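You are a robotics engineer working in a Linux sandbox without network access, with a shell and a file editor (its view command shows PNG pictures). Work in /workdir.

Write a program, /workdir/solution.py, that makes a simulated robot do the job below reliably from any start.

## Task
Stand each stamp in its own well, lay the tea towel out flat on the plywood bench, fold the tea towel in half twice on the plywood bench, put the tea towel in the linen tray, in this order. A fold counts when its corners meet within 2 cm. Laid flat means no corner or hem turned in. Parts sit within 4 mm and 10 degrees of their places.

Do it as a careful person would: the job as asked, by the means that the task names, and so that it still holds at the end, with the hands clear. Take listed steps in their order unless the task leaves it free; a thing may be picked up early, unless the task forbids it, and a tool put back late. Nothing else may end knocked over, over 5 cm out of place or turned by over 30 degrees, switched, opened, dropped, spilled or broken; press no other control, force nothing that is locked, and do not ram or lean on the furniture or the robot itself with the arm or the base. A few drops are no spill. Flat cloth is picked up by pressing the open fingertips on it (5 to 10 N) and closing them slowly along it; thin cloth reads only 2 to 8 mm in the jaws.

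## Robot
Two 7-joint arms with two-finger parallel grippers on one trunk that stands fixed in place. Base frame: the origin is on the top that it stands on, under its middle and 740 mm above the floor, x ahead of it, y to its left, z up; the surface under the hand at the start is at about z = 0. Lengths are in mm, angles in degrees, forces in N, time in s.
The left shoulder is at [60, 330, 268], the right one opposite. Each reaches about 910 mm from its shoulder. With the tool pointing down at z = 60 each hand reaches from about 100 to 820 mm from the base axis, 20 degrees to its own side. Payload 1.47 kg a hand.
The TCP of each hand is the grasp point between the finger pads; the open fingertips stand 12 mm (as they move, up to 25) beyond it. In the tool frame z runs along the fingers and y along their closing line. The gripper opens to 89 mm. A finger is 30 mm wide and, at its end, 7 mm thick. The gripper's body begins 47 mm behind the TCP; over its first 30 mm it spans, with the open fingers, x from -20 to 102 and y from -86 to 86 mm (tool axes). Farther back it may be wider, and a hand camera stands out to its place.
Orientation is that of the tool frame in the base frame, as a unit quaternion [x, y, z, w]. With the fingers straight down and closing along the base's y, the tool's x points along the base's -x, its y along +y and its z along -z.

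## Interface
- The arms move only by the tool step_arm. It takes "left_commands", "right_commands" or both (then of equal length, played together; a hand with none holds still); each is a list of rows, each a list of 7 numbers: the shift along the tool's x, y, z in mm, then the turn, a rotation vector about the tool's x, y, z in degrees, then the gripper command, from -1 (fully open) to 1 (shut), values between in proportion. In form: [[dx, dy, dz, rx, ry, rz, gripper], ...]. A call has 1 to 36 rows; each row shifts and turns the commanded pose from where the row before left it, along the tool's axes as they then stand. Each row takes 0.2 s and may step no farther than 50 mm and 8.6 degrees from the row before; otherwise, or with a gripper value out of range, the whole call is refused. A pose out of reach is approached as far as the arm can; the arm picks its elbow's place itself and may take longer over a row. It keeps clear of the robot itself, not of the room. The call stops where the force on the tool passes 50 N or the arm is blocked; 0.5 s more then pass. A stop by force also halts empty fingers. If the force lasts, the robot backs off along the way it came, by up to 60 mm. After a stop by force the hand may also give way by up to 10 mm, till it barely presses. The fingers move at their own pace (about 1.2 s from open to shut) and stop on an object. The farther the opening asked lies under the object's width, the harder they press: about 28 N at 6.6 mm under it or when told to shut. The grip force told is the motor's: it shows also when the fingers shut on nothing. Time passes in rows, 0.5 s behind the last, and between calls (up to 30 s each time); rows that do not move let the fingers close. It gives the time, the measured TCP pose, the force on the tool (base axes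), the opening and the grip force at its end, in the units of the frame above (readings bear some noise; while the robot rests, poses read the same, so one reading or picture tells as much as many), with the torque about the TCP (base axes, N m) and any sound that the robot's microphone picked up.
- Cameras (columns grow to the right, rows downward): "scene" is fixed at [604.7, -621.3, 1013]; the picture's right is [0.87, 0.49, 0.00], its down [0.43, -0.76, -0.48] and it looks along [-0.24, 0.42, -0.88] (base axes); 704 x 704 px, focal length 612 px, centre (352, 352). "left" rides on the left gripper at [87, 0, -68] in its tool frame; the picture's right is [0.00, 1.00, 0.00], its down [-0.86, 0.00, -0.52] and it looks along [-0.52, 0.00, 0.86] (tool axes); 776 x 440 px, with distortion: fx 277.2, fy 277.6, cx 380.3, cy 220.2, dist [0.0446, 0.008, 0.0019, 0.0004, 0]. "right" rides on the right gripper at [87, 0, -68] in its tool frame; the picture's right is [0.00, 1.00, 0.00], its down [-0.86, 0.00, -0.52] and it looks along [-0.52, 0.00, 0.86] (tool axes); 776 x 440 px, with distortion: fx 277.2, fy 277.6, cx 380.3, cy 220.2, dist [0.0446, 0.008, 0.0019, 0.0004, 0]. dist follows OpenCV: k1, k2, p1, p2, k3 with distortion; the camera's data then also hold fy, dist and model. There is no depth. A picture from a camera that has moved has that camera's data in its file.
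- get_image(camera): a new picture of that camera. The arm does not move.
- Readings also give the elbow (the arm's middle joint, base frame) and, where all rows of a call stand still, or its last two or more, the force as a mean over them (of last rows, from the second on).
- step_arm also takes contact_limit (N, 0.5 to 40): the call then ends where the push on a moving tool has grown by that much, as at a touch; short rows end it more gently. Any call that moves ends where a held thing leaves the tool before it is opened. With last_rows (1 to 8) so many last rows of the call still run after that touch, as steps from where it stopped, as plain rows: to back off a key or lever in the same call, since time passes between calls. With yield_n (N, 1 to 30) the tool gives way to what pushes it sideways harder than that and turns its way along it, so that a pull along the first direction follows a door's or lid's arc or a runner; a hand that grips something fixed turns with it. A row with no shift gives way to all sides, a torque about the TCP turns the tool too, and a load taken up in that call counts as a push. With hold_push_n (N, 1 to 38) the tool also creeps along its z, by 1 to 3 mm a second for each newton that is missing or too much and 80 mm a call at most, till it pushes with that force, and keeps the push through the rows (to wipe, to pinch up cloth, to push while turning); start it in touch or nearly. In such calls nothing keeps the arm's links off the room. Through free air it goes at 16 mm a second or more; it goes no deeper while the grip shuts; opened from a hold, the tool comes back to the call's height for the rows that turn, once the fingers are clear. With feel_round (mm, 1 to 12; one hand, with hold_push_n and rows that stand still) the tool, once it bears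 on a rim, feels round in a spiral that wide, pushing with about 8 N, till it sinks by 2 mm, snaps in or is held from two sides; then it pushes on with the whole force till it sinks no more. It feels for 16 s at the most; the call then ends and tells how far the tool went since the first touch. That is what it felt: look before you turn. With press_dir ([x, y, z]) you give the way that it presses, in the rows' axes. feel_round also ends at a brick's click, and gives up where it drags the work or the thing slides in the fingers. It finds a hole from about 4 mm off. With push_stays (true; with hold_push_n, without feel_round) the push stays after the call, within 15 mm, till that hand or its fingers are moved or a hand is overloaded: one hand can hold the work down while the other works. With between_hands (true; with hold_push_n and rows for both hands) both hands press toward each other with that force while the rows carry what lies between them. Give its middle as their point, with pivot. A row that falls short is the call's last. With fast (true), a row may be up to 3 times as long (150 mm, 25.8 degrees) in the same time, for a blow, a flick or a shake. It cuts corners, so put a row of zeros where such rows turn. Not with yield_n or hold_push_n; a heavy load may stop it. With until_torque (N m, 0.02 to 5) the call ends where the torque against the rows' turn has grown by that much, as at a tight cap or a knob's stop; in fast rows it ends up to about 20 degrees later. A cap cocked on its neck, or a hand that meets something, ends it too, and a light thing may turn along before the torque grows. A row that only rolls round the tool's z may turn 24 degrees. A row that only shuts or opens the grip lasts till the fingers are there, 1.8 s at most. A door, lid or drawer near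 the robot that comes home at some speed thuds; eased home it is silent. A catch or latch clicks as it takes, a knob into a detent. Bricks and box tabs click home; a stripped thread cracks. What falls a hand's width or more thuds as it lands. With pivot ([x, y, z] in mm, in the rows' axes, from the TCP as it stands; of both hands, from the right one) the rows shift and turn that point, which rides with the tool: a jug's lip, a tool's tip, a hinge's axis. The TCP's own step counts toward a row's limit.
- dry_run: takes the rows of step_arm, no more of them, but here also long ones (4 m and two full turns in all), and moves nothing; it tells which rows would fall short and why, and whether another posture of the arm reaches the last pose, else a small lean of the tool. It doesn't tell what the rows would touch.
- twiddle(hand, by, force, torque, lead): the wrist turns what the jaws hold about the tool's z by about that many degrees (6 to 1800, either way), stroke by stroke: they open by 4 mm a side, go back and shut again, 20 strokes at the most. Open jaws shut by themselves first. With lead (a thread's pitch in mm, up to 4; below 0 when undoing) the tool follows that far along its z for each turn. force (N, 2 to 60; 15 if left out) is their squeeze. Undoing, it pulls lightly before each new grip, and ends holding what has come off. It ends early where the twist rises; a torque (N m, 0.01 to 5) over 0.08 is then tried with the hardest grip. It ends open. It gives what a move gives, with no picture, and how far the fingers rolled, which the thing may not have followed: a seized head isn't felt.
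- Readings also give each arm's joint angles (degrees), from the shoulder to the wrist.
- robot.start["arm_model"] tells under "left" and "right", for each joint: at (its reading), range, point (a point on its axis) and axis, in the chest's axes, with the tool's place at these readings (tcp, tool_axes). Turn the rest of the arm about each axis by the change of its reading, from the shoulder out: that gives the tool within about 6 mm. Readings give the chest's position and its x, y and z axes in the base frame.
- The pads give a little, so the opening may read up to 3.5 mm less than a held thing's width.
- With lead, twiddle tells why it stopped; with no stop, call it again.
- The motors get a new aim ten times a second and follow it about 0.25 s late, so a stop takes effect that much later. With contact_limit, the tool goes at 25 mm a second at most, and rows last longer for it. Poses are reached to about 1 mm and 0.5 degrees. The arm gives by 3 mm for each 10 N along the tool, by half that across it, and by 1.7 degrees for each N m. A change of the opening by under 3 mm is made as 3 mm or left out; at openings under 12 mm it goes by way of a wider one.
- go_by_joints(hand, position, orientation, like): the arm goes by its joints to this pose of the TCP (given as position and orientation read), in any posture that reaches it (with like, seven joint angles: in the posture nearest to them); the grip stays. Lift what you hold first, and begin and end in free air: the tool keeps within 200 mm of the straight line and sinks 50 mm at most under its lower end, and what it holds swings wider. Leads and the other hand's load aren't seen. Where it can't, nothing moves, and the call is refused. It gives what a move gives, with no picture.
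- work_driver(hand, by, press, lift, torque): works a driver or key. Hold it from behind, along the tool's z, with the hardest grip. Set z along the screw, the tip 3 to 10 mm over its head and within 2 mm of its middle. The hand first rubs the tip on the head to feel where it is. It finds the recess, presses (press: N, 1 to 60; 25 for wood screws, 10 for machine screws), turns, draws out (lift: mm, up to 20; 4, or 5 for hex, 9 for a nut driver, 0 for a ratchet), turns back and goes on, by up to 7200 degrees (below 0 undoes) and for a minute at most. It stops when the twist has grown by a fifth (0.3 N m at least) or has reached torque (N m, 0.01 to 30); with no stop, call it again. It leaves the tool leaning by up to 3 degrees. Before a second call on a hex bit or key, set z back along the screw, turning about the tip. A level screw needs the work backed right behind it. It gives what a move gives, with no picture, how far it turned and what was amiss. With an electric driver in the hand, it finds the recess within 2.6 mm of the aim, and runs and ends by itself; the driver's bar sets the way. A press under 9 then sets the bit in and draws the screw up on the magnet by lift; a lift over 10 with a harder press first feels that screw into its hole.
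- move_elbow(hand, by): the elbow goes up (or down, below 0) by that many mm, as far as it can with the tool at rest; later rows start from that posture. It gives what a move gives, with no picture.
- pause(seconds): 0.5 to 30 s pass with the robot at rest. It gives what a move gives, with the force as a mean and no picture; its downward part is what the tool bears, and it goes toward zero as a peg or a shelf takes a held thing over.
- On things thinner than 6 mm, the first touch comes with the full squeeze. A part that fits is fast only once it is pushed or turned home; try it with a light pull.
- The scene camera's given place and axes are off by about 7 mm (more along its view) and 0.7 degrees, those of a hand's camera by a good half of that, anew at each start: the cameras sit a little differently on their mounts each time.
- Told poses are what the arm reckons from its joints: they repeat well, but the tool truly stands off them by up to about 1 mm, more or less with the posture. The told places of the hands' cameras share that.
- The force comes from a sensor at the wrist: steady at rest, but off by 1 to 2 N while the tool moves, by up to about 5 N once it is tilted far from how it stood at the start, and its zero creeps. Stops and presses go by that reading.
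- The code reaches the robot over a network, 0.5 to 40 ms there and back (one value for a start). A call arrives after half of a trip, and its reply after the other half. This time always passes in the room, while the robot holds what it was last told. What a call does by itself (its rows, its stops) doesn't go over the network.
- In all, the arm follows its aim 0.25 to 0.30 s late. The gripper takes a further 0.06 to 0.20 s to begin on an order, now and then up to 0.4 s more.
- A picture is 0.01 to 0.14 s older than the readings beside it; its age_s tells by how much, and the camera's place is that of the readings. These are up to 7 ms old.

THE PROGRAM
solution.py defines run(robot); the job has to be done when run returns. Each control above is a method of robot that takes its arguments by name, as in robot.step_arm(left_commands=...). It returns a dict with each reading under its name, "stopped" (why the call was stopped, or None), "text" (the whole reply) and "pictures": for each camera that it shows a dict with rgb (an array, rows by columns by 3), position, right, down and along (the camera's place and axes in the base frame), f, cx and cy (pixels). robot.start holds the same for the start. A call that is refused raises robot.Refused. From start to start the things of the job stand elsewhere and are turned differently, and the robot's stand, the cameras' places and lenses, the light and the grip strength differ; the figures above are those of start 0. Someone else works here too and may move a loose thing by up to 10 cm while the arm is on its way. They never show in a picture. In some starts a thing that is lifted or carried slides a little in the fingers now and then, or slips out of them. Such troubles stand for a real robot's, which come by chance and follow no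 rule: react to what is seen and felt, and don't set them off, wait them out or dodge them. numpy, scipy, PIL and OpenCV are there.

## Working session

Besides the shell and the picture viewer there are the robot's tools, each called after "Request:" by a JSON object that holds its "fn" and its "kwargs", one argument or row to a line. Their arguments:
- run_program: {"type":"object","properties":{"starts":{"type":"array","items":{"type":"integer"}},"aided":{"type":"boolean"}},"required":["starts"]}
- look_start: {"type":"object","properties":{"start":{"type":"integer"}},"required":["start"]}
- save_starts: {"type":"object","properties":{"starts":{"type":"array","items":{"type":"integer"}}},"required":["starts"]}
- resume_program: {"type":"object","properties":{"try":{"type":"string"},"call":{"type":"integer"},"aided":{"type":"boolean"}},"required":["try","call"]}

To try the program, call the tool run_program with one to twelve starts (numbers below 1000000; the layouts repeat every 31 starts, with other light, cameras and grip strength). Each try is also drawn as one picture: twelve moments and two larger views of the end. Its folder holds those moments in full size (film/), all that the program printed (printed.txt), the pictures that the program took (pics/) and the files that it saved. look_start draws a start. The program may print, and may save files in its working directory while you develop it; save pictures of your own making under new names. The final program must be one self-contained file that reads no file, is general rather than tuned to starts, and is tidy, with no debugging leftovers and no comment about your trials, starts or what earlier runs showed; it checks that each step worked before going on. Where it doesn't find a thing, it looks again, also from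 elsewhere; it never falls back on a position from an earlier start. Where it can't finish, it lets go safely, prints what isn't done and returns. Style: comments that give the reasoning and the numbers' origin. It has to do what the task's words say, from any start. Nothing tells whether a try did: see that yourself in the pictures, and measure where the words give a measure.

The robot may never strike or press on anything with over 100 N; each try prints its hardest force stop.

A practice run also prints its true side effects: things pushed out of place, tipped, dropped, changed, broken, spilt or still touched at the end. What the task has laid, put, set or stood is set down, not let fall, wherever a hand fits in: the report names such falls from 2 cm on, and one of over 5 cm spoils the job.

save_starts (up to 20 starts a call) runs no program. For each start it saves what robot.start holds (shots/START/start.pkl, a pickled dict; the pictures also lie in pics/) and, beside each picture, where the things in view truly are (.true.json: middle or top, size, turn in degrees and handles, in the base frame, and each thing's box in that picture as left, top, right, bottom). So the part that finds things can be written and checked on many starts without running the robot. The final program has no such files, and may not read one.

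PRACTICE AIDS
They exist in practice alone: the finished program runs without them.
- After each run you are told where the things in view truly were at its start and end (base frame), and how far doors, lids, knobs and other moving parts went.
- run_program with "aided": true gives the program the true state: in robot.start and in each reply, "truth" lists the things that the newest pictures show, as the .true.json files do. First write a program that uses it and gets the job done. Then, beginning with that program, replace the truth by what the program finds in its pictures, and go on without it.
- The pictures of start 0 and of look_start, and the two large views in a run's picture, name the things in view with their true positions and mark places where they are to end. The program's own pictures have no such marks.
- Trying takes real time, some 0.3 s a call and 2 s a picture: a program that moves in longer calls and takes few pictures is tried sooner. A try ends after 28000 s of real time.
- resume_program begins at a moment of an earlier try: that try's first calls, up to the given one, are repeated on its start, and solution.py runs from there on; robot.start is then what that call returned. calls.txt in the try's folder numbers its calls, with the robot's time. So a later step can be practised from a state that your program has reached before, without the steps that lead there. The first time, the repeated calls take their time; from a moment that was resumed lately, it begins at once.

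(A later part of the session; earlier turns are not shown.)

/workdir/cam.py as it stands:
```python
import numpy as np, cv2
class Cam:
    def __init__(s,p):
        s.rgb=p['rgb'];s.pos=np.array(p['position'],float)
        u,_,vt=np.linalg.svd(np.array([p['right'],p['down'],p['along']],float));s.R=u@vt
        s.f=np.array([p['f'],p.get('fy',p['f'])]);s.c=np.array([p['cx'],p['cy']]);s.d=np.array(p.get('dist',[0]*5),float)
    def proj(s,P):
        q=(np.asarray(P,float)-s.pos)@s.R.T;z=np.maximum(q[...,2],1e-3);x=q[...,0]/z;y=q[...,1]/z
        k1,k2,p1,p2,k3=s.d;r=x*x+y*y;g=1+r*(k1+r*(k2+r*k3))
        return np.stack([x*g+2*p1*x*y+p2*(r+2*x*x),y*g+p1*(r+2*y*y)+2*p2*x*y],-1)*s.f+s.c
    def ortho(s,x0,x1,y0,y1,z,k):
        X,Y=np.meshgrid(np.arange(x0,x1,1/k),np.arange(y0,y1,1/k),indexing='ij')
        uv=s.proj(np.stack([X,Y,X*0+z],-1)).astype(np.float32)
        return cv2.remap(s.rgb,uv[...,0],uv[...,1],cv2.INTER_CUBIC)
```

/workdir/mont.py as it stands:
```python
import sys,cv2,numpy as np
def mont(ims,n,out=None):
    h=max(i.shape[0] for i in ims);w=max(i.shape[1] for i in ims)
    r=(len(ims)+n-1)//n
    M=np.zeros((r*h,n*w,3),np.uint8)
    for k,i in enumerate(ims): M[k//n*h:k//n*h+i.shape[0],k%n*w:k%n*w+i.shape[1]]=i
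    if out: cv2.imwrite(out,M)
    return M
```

Request:
{"fn": "run_program", "kwargs": {
  "starts": [2,3,4,6,8,9,18,20,25,28],
  "aided": true
}}

```text
start 2: the program ran to its end; ended at 51 s after 35 calls; force stops 0; side effects: none; picture: runs/008_start2/film.png
truly, at the start (base frame, mm): round stamp middle [452.0, 418.0, 35.0], turned 136.0 degrees; square stamp middle [492.0, 161.0, 26.0], turned 165.0 degrees; triangle stamp middle [551.0, 374.0, 35.0], turned 43.0 degrees; hexagon stamp middle [541.0, 145.0, 26.0], turned -82.0 degrees; oblong stamp middle [519.0, 451.0, 30.0], turned -179.0 degrees; oval stamp middle [517.0, 235.0, 35.0], turned -99.0 degrees; diamond stamp middle [531.0, 275.0, 35.0], turned 90.0 degrees; pentagon stamp middle [434.0, 342.0, 35.0], turned -168.0 degrees; tea towel middle [335.0, -72.0, 12.0], its own corners [[482.0, -33.0, 2.0], [425.0, 42.0, 38.0], [177.0, -36.0, 1.0], [229.0, -141.0, 1.0]], 40% lying open; linen tray top [420.0, -326.0, 4.0], turned 81.0 degrees; stamp holder middle [336.0, 305.0, 18.0], turned 90.0 degrees; stamp board middle [406.0, 305.0, 5.0], turned 90.0 degrees; linen tray middle [420.0, -326.0, 13.0], turned 81.0 degrees
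truly, at the end (base frame, mm): round stamp middle [452.0, 418.0, 35.0], turned 136.0 degrees; square stamp middle [492.0, 161.0, 26.0], turned 165.0 degrees; triangle stamp middle [551.0, 374.0, 35.0], turned 43.0 degrees; hexagon stamp middle [541.0, 145.0, 26.0], turned -82.0 degrees; oblong stamp middle [519.0, 451.0, 30.0], turned -179.0 degrees; oval stamp middle [517.0, 235.0, 35.0], turned -99.0 degrees; diamond stamp middle [531.0, 275.0, 35.0], turned 90.0 degrees; pentagon stamp middle [434.0, 342.0, 35.0], turned -168.0 degrees; tea towel middle [335.0, -72.0, 12.0], its own corners [[482.0, -33.0, 2.0], [425.0, 42.0, 38.0], [177.0, -36.0, 1.0], [229.0, -141.0, 1.0]], 40% lying open; plywood bench top [186.0, -40.0, 0.0], turned 90.0 degrees; linen tray top [420.0, -326.0, 4.0], turned 81.0 degrees; linen tray middle [420.0, -326.0, 13.0], turned 81.0 degrees

start 3: the program ran to its end; ended at 53 s after 35 calls; force stops 0; side effects: none; picture: runs/008_start3/film.png
truly, at the start (base frame, mm): round stamp middle [543.0, 395.0, 13.0], turned 119.0 degrees; square stamp middle [479.0, 121.0, 35.0], turned -128.0 degrees; triangle stamp middle [526.0, 235.0, 35.0], turned 90.0 degrees; hexagon stamp middle [531.0, 115.0, 35.0], turned 90.0 degrees; oblong stamp middle [461.0, 240.0, 35.0], turned 90.0 degrees; oval stamp middle [461.0, 60.0, 30.0], turned 8.0 degrees; diamond stamp middle [531.0, 175.0, 35.0], turned 90.0 degrees; pentagon stamp middle [429.0, 297.0, 35.0], turned 86.0 degrees; tea towel middle [365.0, -165.0, 12.0], its own corners [[515.0, -147.0, 1.0], [467.0, -68.0, 33.0], [210.0, -130.0, 1.0], [255.0, -237.0, 1.0]], 40% lying open; plywood bench top [186.0, -140.0, 0.0], turned 90.0 degrees; linen tray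 top [370.0, -462.0, 4.0], turned 81.0 degrees; stamp holder middle [336.0, 205.0, 18.0], turned 90.0 degrees; stamp board middle [406.0, 205.0, 5.0], turned 90.0 degrees; linen tray middle [370.0, -462.0, 13.0], turned 81.0 degrees
truly, at the end (base frame, mm): round stamp middle [543.0, 395.0, 13.0], turned 119.0 degrees; square stamp middle [479.0, 121.0, 35.0], turned -128.0 degrees; triangle stamp middle [526.0, 235.0, 35.0], turned 90.0 degrees; hexagon stamp middle [531.0, 115.0, 35.0], turned 90.0 degrees; oblong stamp middle [461.0, 240.0, 35.0], turned 90.0 degrees; oval stamp middle [461.0, 60.0, 30.0], turned 8.0 degrees; diamond stamp middle [531.0, 175.0, 35.0], turned 90.0 degrees; pentagon stamp middle [429.0, 297.0, 35.0], turned 86.0 degrees; tea towel middle [365.0, -165.0, 12.0], its own corners [[515.0, -147.0, 1.0], [467.0, -68.0, 33.0], [210.0, -130.0, 1.0], [255.0, -237.0, 1.0]], 40% lying open; plywood bench top [186.0, -140.0, 0.0], turned 90.0 degrees; linen tray top [370.0, -462.0, 4.0], turned 81.0 degrees; linen tray middle [370.0, -462.0, 13.0], turned 81.0 degrees

start 4: the program ran to its end; ended at 52 s after 35 calls; force stops 0; side effects: none; picture: runs/008_start4/film.png
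truly, at the start (base frame, mm): round stamp middle [511.0, 290.0, 35.0], turned -172.0 degrees; square stamp middle [475.0, 225.0, 35.0], turned -134.0 degrees; triangle stamp middle [611.0, 285.0, 35.0], turned 0.0 degrees; hexagon stamp middle [581.0, 165.0, 35.0], turned 90.0 degrees; oblong stamp middle [576.0, 424.0, 9.0], turned 109.0 degrees; oval stamp middle [491.0, 145.0, 35.0], turned 1.0 degrees; diamond stamp middle [581.0, 225.0, 35.0], turned 90.0 degrees; pentagon stamp middle [504.0, 429.0, 11.0], turned -5.0 degrees; tea towel middle [433.0, -143.0, 12.0], its own corners [[590.0, -165.0, 1.0], [557.0, -67.0, 30.0], [296.0, -74.0, 1.0], [307.0, -183.0, 1.0]], 41% lying open; plywood bench top [236.0, -90.0, 0.0], turned 90.0 degrees; linen tray top [439.0, -366.0, 4.0], turned 86.0 degrees; stamp holder middle [386.0, 255.0, 18.0], turned 90.0 degrees; stamp board middle [456.0, 255.0, 5.0], turned 90.0 degrees; linen tray middle [439.0, -366.0, 13.0], turned 86.0 degrees
truly, at the end (base frame, mm): round stamp middle [511.0, 290.0, 35.0], turned -172.0 degrees; square stamp middle [475.0, 225.0, 35.0], turned -134.0 degrees; triangle stamp middle [611.0, 285.0, 35.0], turned 0.0 degrees; hexagon stamp middle [581.0, 165.0, 35.0], turned 90.0 degrees; oblong stamp middle [576.0, 424.0, 9.0], turned 109.0 degrees; oval stamp middle [491.0, 145.0, 35.0], turned 1.0 degrees; diamond stamp middle [581.0, 225.0, 35.0], turned 90.0 degrees; pentagon stamp middle [504.0, 429.0, 11.0], turned -5.0 degrees; tea towel middle [433.0, -143.0, 12.0], its own corners [[590.0, -165.0, 1.0], [557.0, -67.0, 30.0], [296.0, -74.0, 1.0], [307.0, -183.0, 1.0]], 41% lying open; plywood bench top [236.0, -90.0, 0.0], turned 90.0 degrees; linen tray top [439.0, -366.0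, 4.0], turned 86.0 degrees; linen tray middle [439.0, -366.0, 13.0], turned 86.0 degrees

start 6: the program ran to its end; ended at 53 s after 35 calls; force stops 0; side effects: none; picture: runs/008_start6/film.png
truly, at the start (base frame, mm): round stamp middle [436.0, 328.0, 35.0], turned 8.0 degrees; square stamp middle [508.0, 74.0, 12.0], turned 13.0 degrees; triangle stamp middle [494.0, 277.0, 35.0], turned 169.0 degrees; hexagon stamp middle [449.0, 109.0, 29.0], turned 165.0 degrees; oblong stamp middle [378.0, 320.0, 35.0], turned 169.0 degrees; oval stamp middle [443.0, 171.0, 35.0], turned -57.0 degrees; diamond stamp middle [425.0, 234.0, 35.0], turned 69.0 degrees; pentagon stamp middle [382.0, 426.0, 11.0], turned -1.0 degrees; tea towel middle [262.0, -96.0, 11.0], its own corners [[412.0, -77.0, 1.0], [362.0, 6.0, 26.0], [111.0, -61.0, 1.0], [152.0, -169.0, 1.0]], 41% lying open; plywood bench top [136.0, -90.0, 0.0], turned 90.0 degrees; stamp board middle [356.0, 255.0, 5.0], turned 90.0 degrees; stamp holder middle [286.0, 255.0, 18.0], turned 90.0 degrees; linen tray middle [335.0, -369.0, 13.0], turned 84.0 degrees
truly, at the end (base frame, mm): round stamp middle [436.0, 328.0, 35.0], turned 8.0 degrees; square stamp middle [508.0, 74.0, 12.0], turned 13.0 degrees; triangle stamp middle [494.0, 277.0, 35.0], turned 169.0 degrees; hexagon stamp middle [449.0, 109.0, 29.0], turned 165.0 degrees; oblong stamp middle [378.0, 320.0, 35.0], turned 169.0 degrees; oval stamp middle [443.0, 171.0, 35.0], turned -57.0 degrees; diamond stamp middle [425.0, 234.0, 35.0], turned 69.0 degrees; pentagon stamp middle [382.0, 426.0, 11.0], turned -1.0 degrees; tea towel middle [262.0, -96.0, 11.0], its own corners [[412.0, -77.0, 1.0], [362.0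, 6.0, 26.0], [111.0, -61.0, 1.0], [152.0, -169.0, 1.0]], 41% lying open; plywood bench top [136.0, -90.0, 0.0], turned 90.0 degrees; linen tray top [335.0, -369.0, 4.0], turned 84.0 degrees; linen tray middle [335.0, -369.0, 13.0], turned 84.0 degrees

start 8: the program ran to its end; ended at 52 s after 35 calls; force stops 0; side effects: none; picture: runs/008_start8/film.png
truly, at the start (base frame, mm): round stamp middle [611.0, 365.0, 35.0], turned -166.0 degrees; square stamp middle [464.0, 81.0, 12.0], turned -112.0 degrees; triangle stamp middle [576.0, 285.0, 35.0], turned 90.0 degrees; hexagon stamp middle [576.0, 64.0, 13.0], turned 7.0 degrees; oblong stamp middle [483.0, 310.0, 35.0], turned -138.0 degrees; oval stamp middle [471.0, 227.0, 35.0], turned -178.0 degrees; diamond stamp middle [581.0, 225.0, 35.0], turned 90.0 degrees; pentagon stamp middle [511.0, 379.0, 35.0], turned 45.0 degrees; tea towel middle [384.0, -147.0, 12.0], its own corners [[541.0, -156.0, 1.0], [500.0, -64.0, 38.0], [234.0, -76.0, 1.0], [263.0, -193.0, 1.0]], 40% lying open; plywood bench top [236.0, -90.0, 0.0], turned 90.0 degrees; linen tray top [418.0, -377.0, 4.0], turned 67.0 degrees; stamp holder middle [386.0, 255.0, 18.0], turned 90.0 degrees; stamp board middle [456.0, 255.0, 5.0], turned 90.0 degrees
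truly, at the end (base frame, mm): round stamp middle [611.0, 365.0, 35.0], turned -166.0 degrees; square stamp middle [464.0, 81.0, 12.0], turned -112.0 degrees; triangle stamp middle [576.0, 285.0, 35.0], turned 90.0 degrees; hexagon stamp middle [576.0, 64.0, 13.0], turned 7.0 degrees; oblong stamp middle [483.0, 310.0, 35.0], turned -138.0 degrees; oval stamp middle [471.0, 227.0, 35.0], turned -178.0 degrees; diamond stamp middle [581.0, 225.0, 35.0], turned 90.0 degrees; pentagon stamp middle [511.0, 379.0, 35.0], turned 45.0 degrees; tea towel middle [384.0, -147.0, 12.0], its own corners [[541.0, -156.0, 1.0], [500.0, -64.0, 38.0], [234.0, -76.0, 1.0], [263.0, -193.0, 1.0]], 40% lying open; plywood bench top [236.0, -90.0, 0.0], turned 90.0 degrees; linen tray top [418.0, -377.0, 4.0], turned 67.0 degrees; linen tray middle [418.0, -377.0, 13.0], turned 67.0 degrees

start 9: the program ran to its end; ended at 52 s after 35 calls; force stops 0; side effects: none; picture: runs/008_start9/film.png
truly, at the start (base frame, mm): round stamp middle [590.0, 367.0, 35.0], turned 135.0 degrees; square stamp middle [511.0, 225.0, 35.0], turned 90.0 degrees; triangle stamp middle [606.0, 278.0, 35.0], turned -65.0 degrees; hexagon stamp middle [481.0, 173.0, 35.0], turned 80.0 degrees; oblong stamp middle [518.0, 313.0, 35.0], turned -84.0 degrees; oval stamp middle [554.0, 70.0, 11.0], turned 82.0 degrees; diamond stamp middle [551.0, 194.0, 35.0], turned 1.0 degrees; pentagon stamp middle [502.0, 363.0, 35.0], turned 147.0 degrees; tea towel middle [456.0, -91.0, 13.0], its own corners [[609.0, -83.0, 1.0], [565.0, 1.0, 34.0], [303.0, -40.0, 1.0], [340.0, -151.0, 1.0]], 39% lying open; plywood bench top [236.0, -90.0, 0.0], turned 90.0 degrees; linen tray top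 [469.0, -347.0, 4.0], turned 98.0 degrees; stamp holder middle [386.0, 255.0, 18.0], turned 90.0 degrees; stamp board middle [456.0, 255.0, 5.0], turned 90.0 degrees; linen tray middle [469.0, -347.0, 13.0], turned 98.0 degrees
truly, at the end (base frame, mm): round stamp middle [590.0, 367.0, 35.0], turned 135.0 degrees; square stamp middle [511.0, 225.0, 35.0], turned 90.0 degrees; triangle stamp middle [606.0, 278.0, 35.0], turned -65.0 degrees; hexagon stamp middle [481.0, 173.0, 35.0], turned 80.0 degrees; oblong stamp middle [518.0, 313.0, 35.0], turned -84.0 degrees; oval stamp middle [554.0, 70.0, 11.0], turned 82.0 degrees; diamond stamp middle [551.0, 194.0, 35.0], turned 1.0 degrees; pentagon stamp middle [502.0, 363.0, 35.0], turned 147.0 degrees; tea towel middle [456.0, -91.0, 13.0], its own corners [[609.0, -83.0, 1.0], [565.0, 1.0, 34.0], [303.0, -40.0, 1.0], [340.0, -151.0, 1.0]], 39% lying open; plywood bench top [236.0, -90.0, 0.0], turned 90.0 degrees; linen tray top [469.0, -347.0, 4.0], turned 98.0 degrees; linen tray middle [469.0, -347.0, 13.0], turned 98.0 degrees

start 18: the program ran to its end; ended at 53 s after 35 calls; force stops 0; side effects: none; picture: runs/008_start18/film.png
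truly, at the start (base frame, mm): round stamp middle [497.0, 478.0, 35.0], turned -24.0 degrees; square stamp middle [417.0, 257.0, 35.0], turned -81.0 degrees; triangle stamp middle [476.0, 385.0, 35.0], turned 90.0 degrees; hexagon stamp middle [497.0, 199.0, 26.0], turned 132.0 degrees; oblong stamp middle [406.0, 374.0, 35.0], turned 170.0 degrees; oval stamp middle [397.0, 210.0, 26.0], turned 91.0 degrees; diamond stamp middle [476.0, 287.0, 35.0], turned -119.0 degrees; pentagon stamp middle [409.0, 447.0, 35.0], turned 90.0 degrees; tea towel middle [305.0, -7.0, 13.0], its own corners [[455.0, -4.0, 1.0], [418.0, 79.0, 29.0], [155.0, 42.0, 1.0], [188.0, -67.0, 1.0]], 40% lying open; plywood bench top [136.0, 10.0, 0.0], turned 90.0 degrees; linen tray top [315.0, -377.0, 4.0], turned 101.0 degrees; stamp holder middle [286.0, 355.0, 18.0], turned 90.0 degrees; stamp board middle [356.0, 355.0, 5.0], turned 90.0 degrees
truly, at the end (base frame, mm): round stamp middle [497.0, 478.0, 35.0], turned -24.0 degrees; square stamp middle [417.0, 257.0, 35.0], turned -81.0 degrees; triangle stamp middle [476.0, 385.0, 35.0], turned 90.0 degrees; hexagon stamp middle [497.0, 199.0, 26.0], turned 132.0 degrees; oblong stamp middle [406.0, 374.0, 35.0], turned 170.0 degrees; oval stamp middle [397.0, 210.0, 26.0], turned 91.0 degrees; diamond stamp middle [476.0, 287.0, 35.0], turned -119.0 degrees; pentagon stamp middle [409.0, 447.0, 35.0], turned 90.0 degrees; tea towel middle [305.0, -7.0, 13.0], its own corners [[455.0, -4.0, 1.0], [418.0, 79.0, 29.0], [155.0, 42.0, 1.0], [188.0, -67.0, 1.0]], 40% lying open; plywood bench top [136.0, 10.0, 0.0], turned 90.0 degrees; linen tray top [315.0, -377.0, 4.0], turned 101.0 degrees; linen tray middle [315.0, -377.0,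 13.0], turned 101.0 degrees

start 20: the program ran to its end; ended at 52 s after 35 calls; force stops 0; side effects: none; picture: runs/008_start20/film.png
truly, at the start (base frame, mm): round stamp middle [567.0, 368.0, 35.0], turned -136.0 degrees; square stamp middle [492.0, 109.0, 26.0], turned -174.0 degrees; triangle stamp middle [610.0, 280.0, 35.0], turned -63.0 degrees; hexagon stamp middle [581.0, 165.0, 35.0], turned 90.0 degrees; oblong stamp middle [533.0, 287.0, 35.0], turned -170.0 degrees; oval stamp middle [526.0, 204.0, 35.0], turned 178.0 degrees; diamond stamp middle [581.0, 225.0, 35.0], turned 90.0 degrees; pentagon stamp middle [509.0, 347.0, 35.0], turned 90.0 degrees; tea towel middle [435.0, -127.0, 14.0], its own corners [[595.0, -131.0, 1.0], [545.0, -39.0, 25.0], [286.0, -81.0, 1.0], [320.0, -181.0, 8.0]], 37% lying open; plywood bench top [236.0, -90.0, 0.0], turned 90.0 degrees; linen tray top [418.0, -323.0, 4.0], turned 75.0 degrees; stamp holder middle [386.0, 255.0, 18.0], turned 90.0 degrees; stamp board middle [456.0, 255.0, 5.0], turned 90.0 degrees; linen tray middle [418.0, -323.0, 13.0], turned 75.0 degrees
truly, at the end (base frame, mm): round stamp middle [567.0, 368.0, 35.0], turned -136.0 degrees; square stamp middle [492.0, 109.0, 26.0], turned -174.0 degrees; triangle stamp middle [610.0, 280.0, 35.0], turned -63.0 degrees; hexagon stamp middle [581.0, 165.0, 35.0], turned 90.0 degrees; oblong stamp middle [533.0, 287.0, 35.0], turned -170.0 degrees; oval stamp middle [526.0, 204.0, 35.0], turned 178.0 degrees; diamond stamp middle [581.0, 225.0, 35.0], turned 90.0 degrees; pentagon stamp middle [509.0, 347.0, 35.0], turned 90.0 degrees; tea towel middle [435.0, -127.0, 14.0], its own corners [[595.0,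 -131.0, 1.0], [545.0, -39.0, 25.0], [286.0, -81.0, 1.0], [320.0, -181.0, 8.0]], 37% lying open; plywood bench top [236.0, -90.0, 0.0], turned 90.0 degrees; linen tray top [418.0, -323.0, 4.0], turned 75.0 degrees; linen tray middle [418.0, -323.0, 13.0], turned 75.0 degrees

start 25: the program ran to its end; ended at 51 s after 35 calls; force stops 0; side effects: none; picture: runs/008_start25/film.png
truly, at the start (base frame, mm): round stamp middle [552.0, 282.0, 35.0], turned 27.0 degrees; square stamp middle [461.0, 175.0, 35.0], turned 90.0 degrees; triangle stamp middle [520.0, 188.0, 35.0], turned 162.0 degrees; hexagon stamp middle [531.0, 115.0, 35.0], turned 90.0 degrees; oblong stamp middle [561.0, 347.0, 26.0], turned 112.0 degrees; oval stamp middle [433.0, 130.0, 35.0], turned 91.0 degrees; diamond stamp middle [482.0, 50.0, 26.0], turned -167.0 degrees; pentagon stamp middle [479.0, 262.0, 35.0], turned -171.0 degrees; tea towel middle [385.0, -206.0, 16.0], its own corners [[531.0, -247.0, 1.0], [514.0, -160.0, 19.0], [242.0, -110.0, 1.0], [264.0, -241.0, 22.0]], 39% lying open; plywood bench top [186.0, -140.0, 0.0], turned 90.0 degrees; linen tray top [397.0, -365.0, 4.0], turned 81.0 degrees; stamp holder middle [336.0, 205.0, 18.0], turned 90.0 degrees; stamp board middle [406.0, 205.0, 5.0], turned 90.0 degrees; linen tray middle [397.0, -365.0, 13.0], turned 81.0 degrees
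truly, at the end (base frame, mm): round stamp middle [552.0, 282.0, 35.0], turned 27.0 degrees; square stamp middle [461.0, 175.0, 35.0], turned 90.0 degrees; triangle stamp middle [520.0, 188.0, 35.0], turned 162.0 degrees; hexagon stamp middle [531.0, 115.0, 35.0], turned 90.0 degrees; oblong stamp middle [561.0, 347.0, 26.0], turned 112.0 degrees; oval stamp middle [433.0, 130.0, 35.0], turned 91.0 degrees; diamond stamp middle [482.0, 50.0, 26.0], turned -167.0 degrees; pentagon stamp middle [479.0, 262.0, 35.0], turned -171.0 degrees; tea towel middle [385.0, -206.0, 16.0], its own corners [[531.0, -247.0, 1.0], [514.0, -160.0, 19.0], [242.0, -110.0, 1.0], [264.0, -241.0, 22.0]], 39% lying open; plywood bench top [186.0, -140.0, 0.0], turned 90.0 degrees; linen tray top [397.0, -365.0, 4.0], turned 81.0 degrees; linen tray middle [397.0, -365.0, 13.0], turned 81.0 degrees

start 28: the program ran to its end; ended at 52 s after 35 calls; force stops 0; side effects: none; picture: runs/008_start28/film.png
truly, at the start (base frame, mm): round stamp middle [514.0, 276.0, 35.0], turned 85.0 degrees; square stamp middle [464.0, 110.0, 26.0], turned 28.0 degrees; triangle stamp middle [441.0, 421.0, 15.0], turned -154.0 degrees; hexagon stamp middle [537.0, 95.0, 26.0], turned -68.0 degrees; oblong stamp middle [541.0, 327.0, 35.0], turned -73.0 degrees; oval stamp middle [461.0, 214.0, 35.0], turned 126.0 degrees; diamond stamp middle [531.0, 225.0, 35.0], turned 90.0 degrees; pentagon stamp middle [389.0, 398.0, 26.0], turned 1.0 degrees; tea towel middle [334.0, -154.0, 14.0], its own corners [[493.0, -148.0, 1.0], [437.0, -54.0, 40.0], [181.0, -93.0, 1.0], [221.0, -209.0, 1.0]], 38% lying open; plywood bench top [186.0, -90.0, 0.0], turned 90.0 degrees; linen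 tray top [372.0, -340.0, 4.0], turned 115.0 degrees; stamp holder middle [336.0, 255.0, 18.0], turned 90.0 degrees; stamp board middle [406.0, 255.0, 5.0], turned 90.0 degrees
truly, at the end (base frame, mm): round stamp middle [514.0, 276.0, 35.0], turned 85.0 degrees; square stamp middle [464.0, 110.0, 26.0], turned 28.0 degrees; triangle stamp middle [441.0, 421.0, 15.0], turned -154.0 degrees; hexagon stamp middle [537.0, 95.0, 26.0], turned -68.0 degrees; oblong stamp middle [541.0, 327.0, 35.0], turned -73.0 degrees; oval stamp middle [461.0, 214.0, 35.0], turned 126.0 degrees; diamond stamp middle [531.0, 225.0, 35.0], turned 90.0 degrees; pentagon stamp middle [389.0, 398.0, 26.0], turned 1.0 degrees; tea towel middle [334.0, -154.0, 14.0], its own corners [[493.0, -148.0, 1.0], [437.0, -54.0, 40.0], [181.0, -93.0, 1.0], [221.0, -209.0, 1.0]], 38% lying open; plywood bench top [186.0, -90.0, 0.0], turned 90.0 degrees; linen tray top [372.0, -340.0, 4.0], turned 115.0 degrees; linen tray middle [372.0, -340.0, 13.0], turned 115.0 degrees
```

```bash
cd /workdir; python3 -c "
import pickle,glob
from mont import *
ims=[]
for d in sorted(glob.glob('runs/008_*')):
    L=pickle.load(open(d+'/log.pkl','rb'))
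    for i in (0,-3): 
        im=L[i]['pic']['rgb'][...,::-1].copy();cv2.putText(im,d[9:],(5,22),0,.7,(0,0,255),2);ims.append(cv2.resize(im,None,fx=.62,fy=.62,interpolation=cv2.INTER_AREA))
mont(ims,4,'v/a.jpg')"
```

```text
(no output)
```

View /workdir/v/a.jpg

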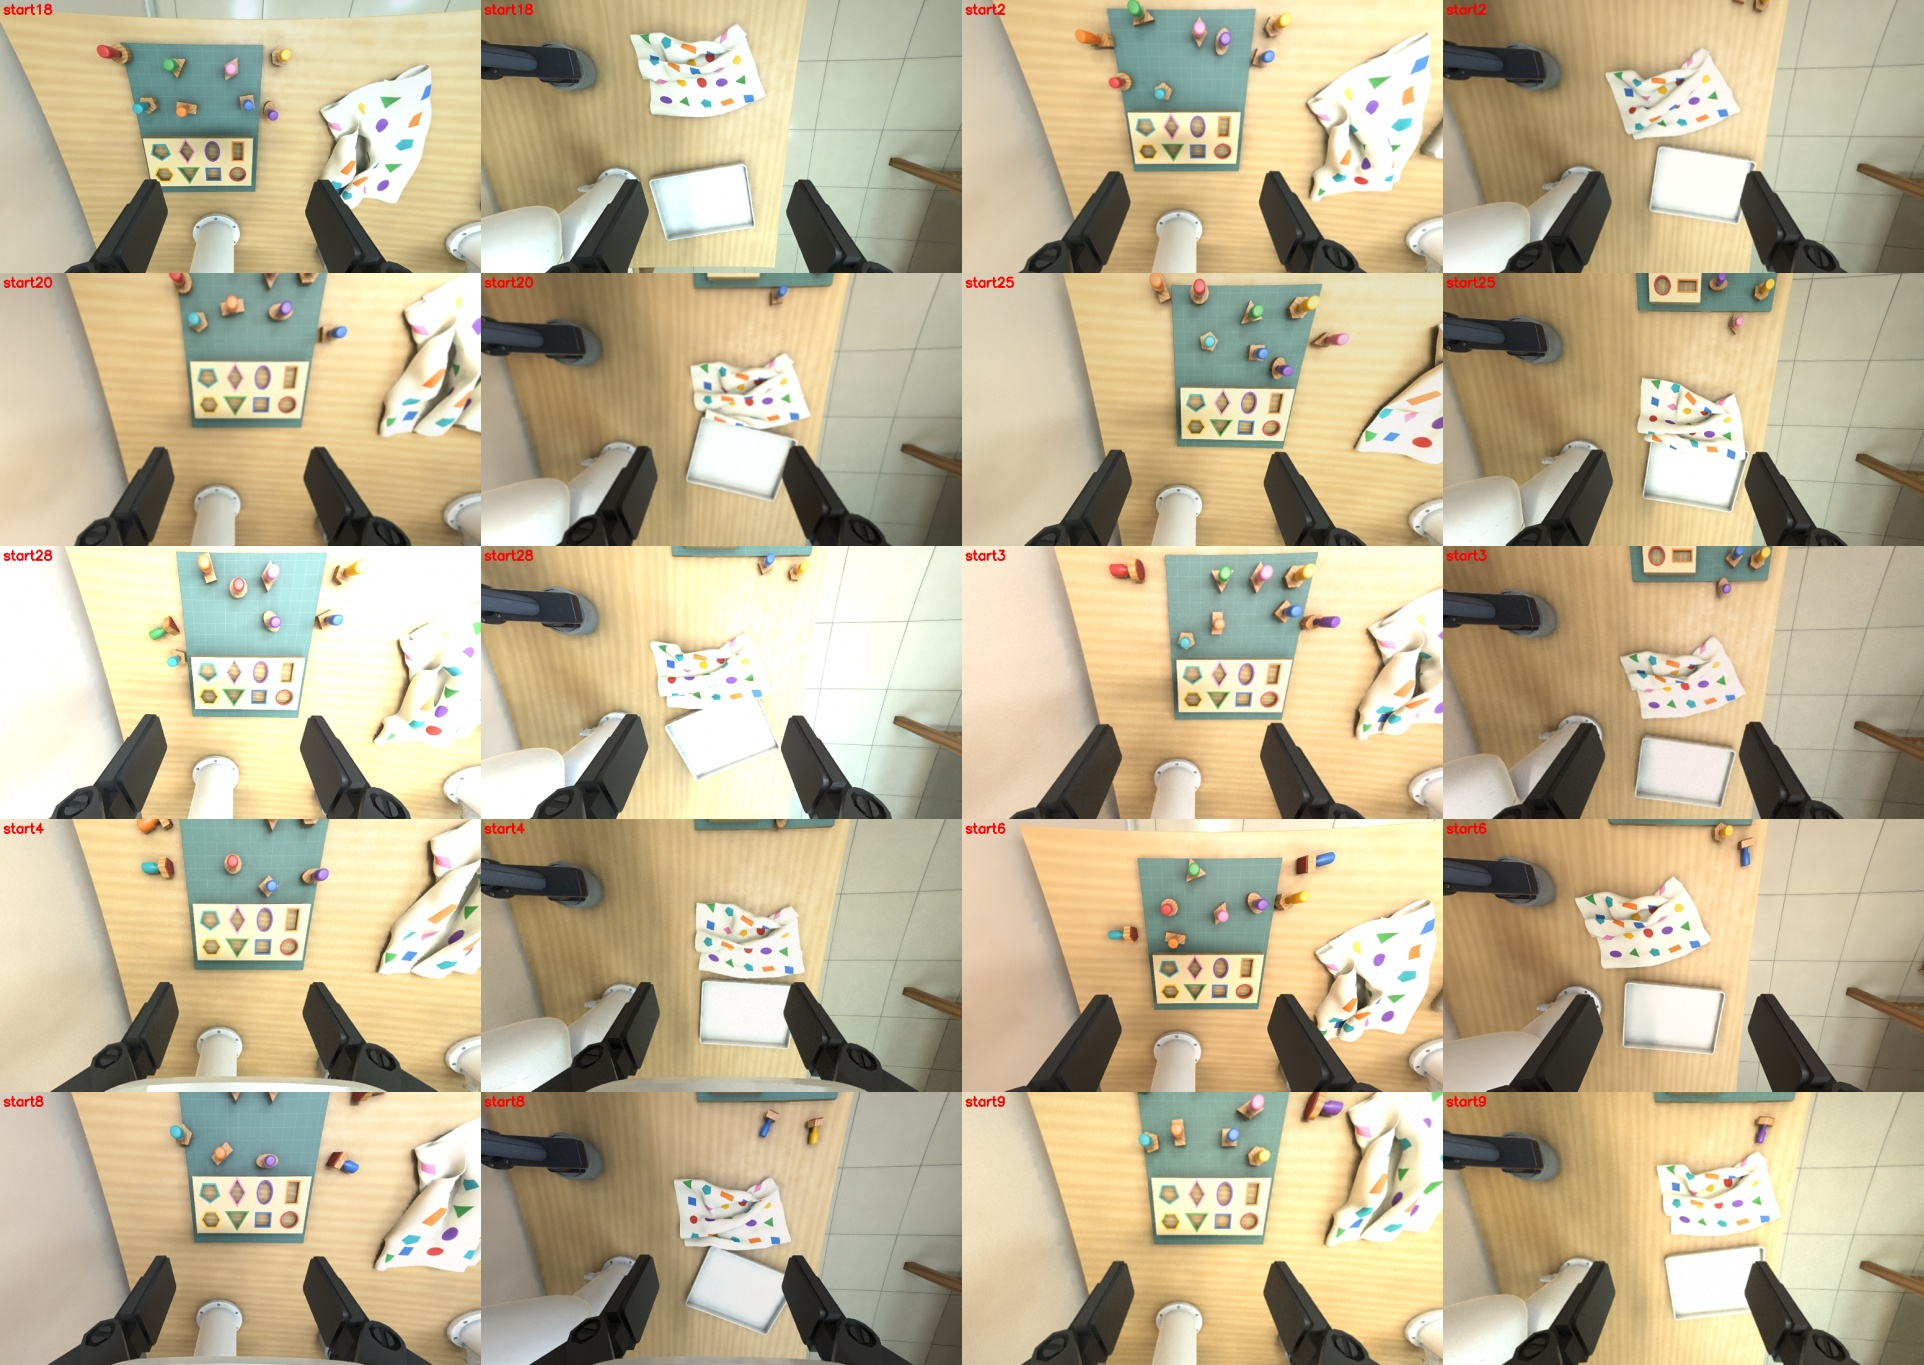

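```bash
cd /workdir; python3 -c "
import pickle,glob
from mont import *
from cam import *
from scipy.spatial.transform import Rotation as Rot
for s in range(0,40,4):
    st=pickle.load(open(f'shots/{s}/start.pkl','rb'));o=[]
    for h in ('left','right'):
        c=Cam(st['pictures'][h]);R=Rot.from_quat(st[h+'_orientation']).as_matrix()
        o+=[np.round(R.T@(c.pos-st[h+'_position']),1),np.round(R.T@c.R[2],3),c.f,c.c]
    print(s,*o[:6])
ims=[]
for s,idx in ((28,(1,3,7,9,11,13)),(20,(2,7,10)),(6,(7,9,11))):
    L=pickle.load(open(f'runs/008_start{s}/log.pkl','rb'))
    for i in idx: 
        im=L[i]['pic']['rgb'][:330,138:638,::-1].copy();cv2.putText(im,str(s)+L[i]['tag'],(5,22),0,.7,(0,0,255),2);ims.append(im)
mont(ims,3,'v/a.jpg')"
```

```text
0 [ 87.7  -0.8 -68.7] [-0.518  0.001  0.856] [277.2 277.6] [380.3 220.2] [ 86.4   0.2 -67.7] [-0.517  0.002  0.856]
4 [ 86.1   0.9 -68.7] [-0.517 -0.002  0.856] [277.2 277.6] [380.3 220.2] [ 86.5  -0.1 -67.7] [-0.518 -0.002  0.856]
8 [ 87.4   1.2 -68.9] [-0.517 -0.     0.856] [277.2 277.6] [380.3 220.2] [ 86.2  -0.3 -67.5] [-0.517 -0.001  0.856]
12 [ 85.7  -0.7 -68.7] [-0.517  0.     0.856] [277.2 277.6] [380.3 220.2] [ 87.2   0.1 -67.6] [-0.517  0.001  0.856]
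16 [ 86.6   1.1 -68.9] [-0.517  0.001  0.856] [277.2 277.6] [380.3 220.2] [ 86.2  -0.6 -68. ] [-0.517  0.001  0.856]
20 [ 87.4   0.  -68.9] [-0.516 -0.001  0.857] [277.2 277.6] [380.3 220.2] [ 86.3  -0.1 -67.6] [-0.516 -0.001  0.856]
24 [ 86.6  -1.  -68.7] [-0.517 -0.001  0.856] [277.2 277.6] [380.3 220.2] [ 86.6   0.4 -67.7] [-0.518  0.     0.856]
28 [ 85.8  -1.2 -68.8] [-0.518  0.     0.855] [277.2 277.6] [380.3 220.2] [ 87.1   0.  -67.6] [-0.518  0.001  0.855]
32 [ 87.3   0.3 -68.6] [-0.517 -0.     0.856] [277.2 277.6] [380.3 220.2] [ 86.1   0.1 -67.8] [-0.517  0.     0.856]
36 [ 87.8  -0.6 -68.8] [-0.518 -0.     0.856] [277.2 277.6] [380.3 220.2] [ 86.    0.4 -67.8] [-0.518 -0.001  0.856]
```

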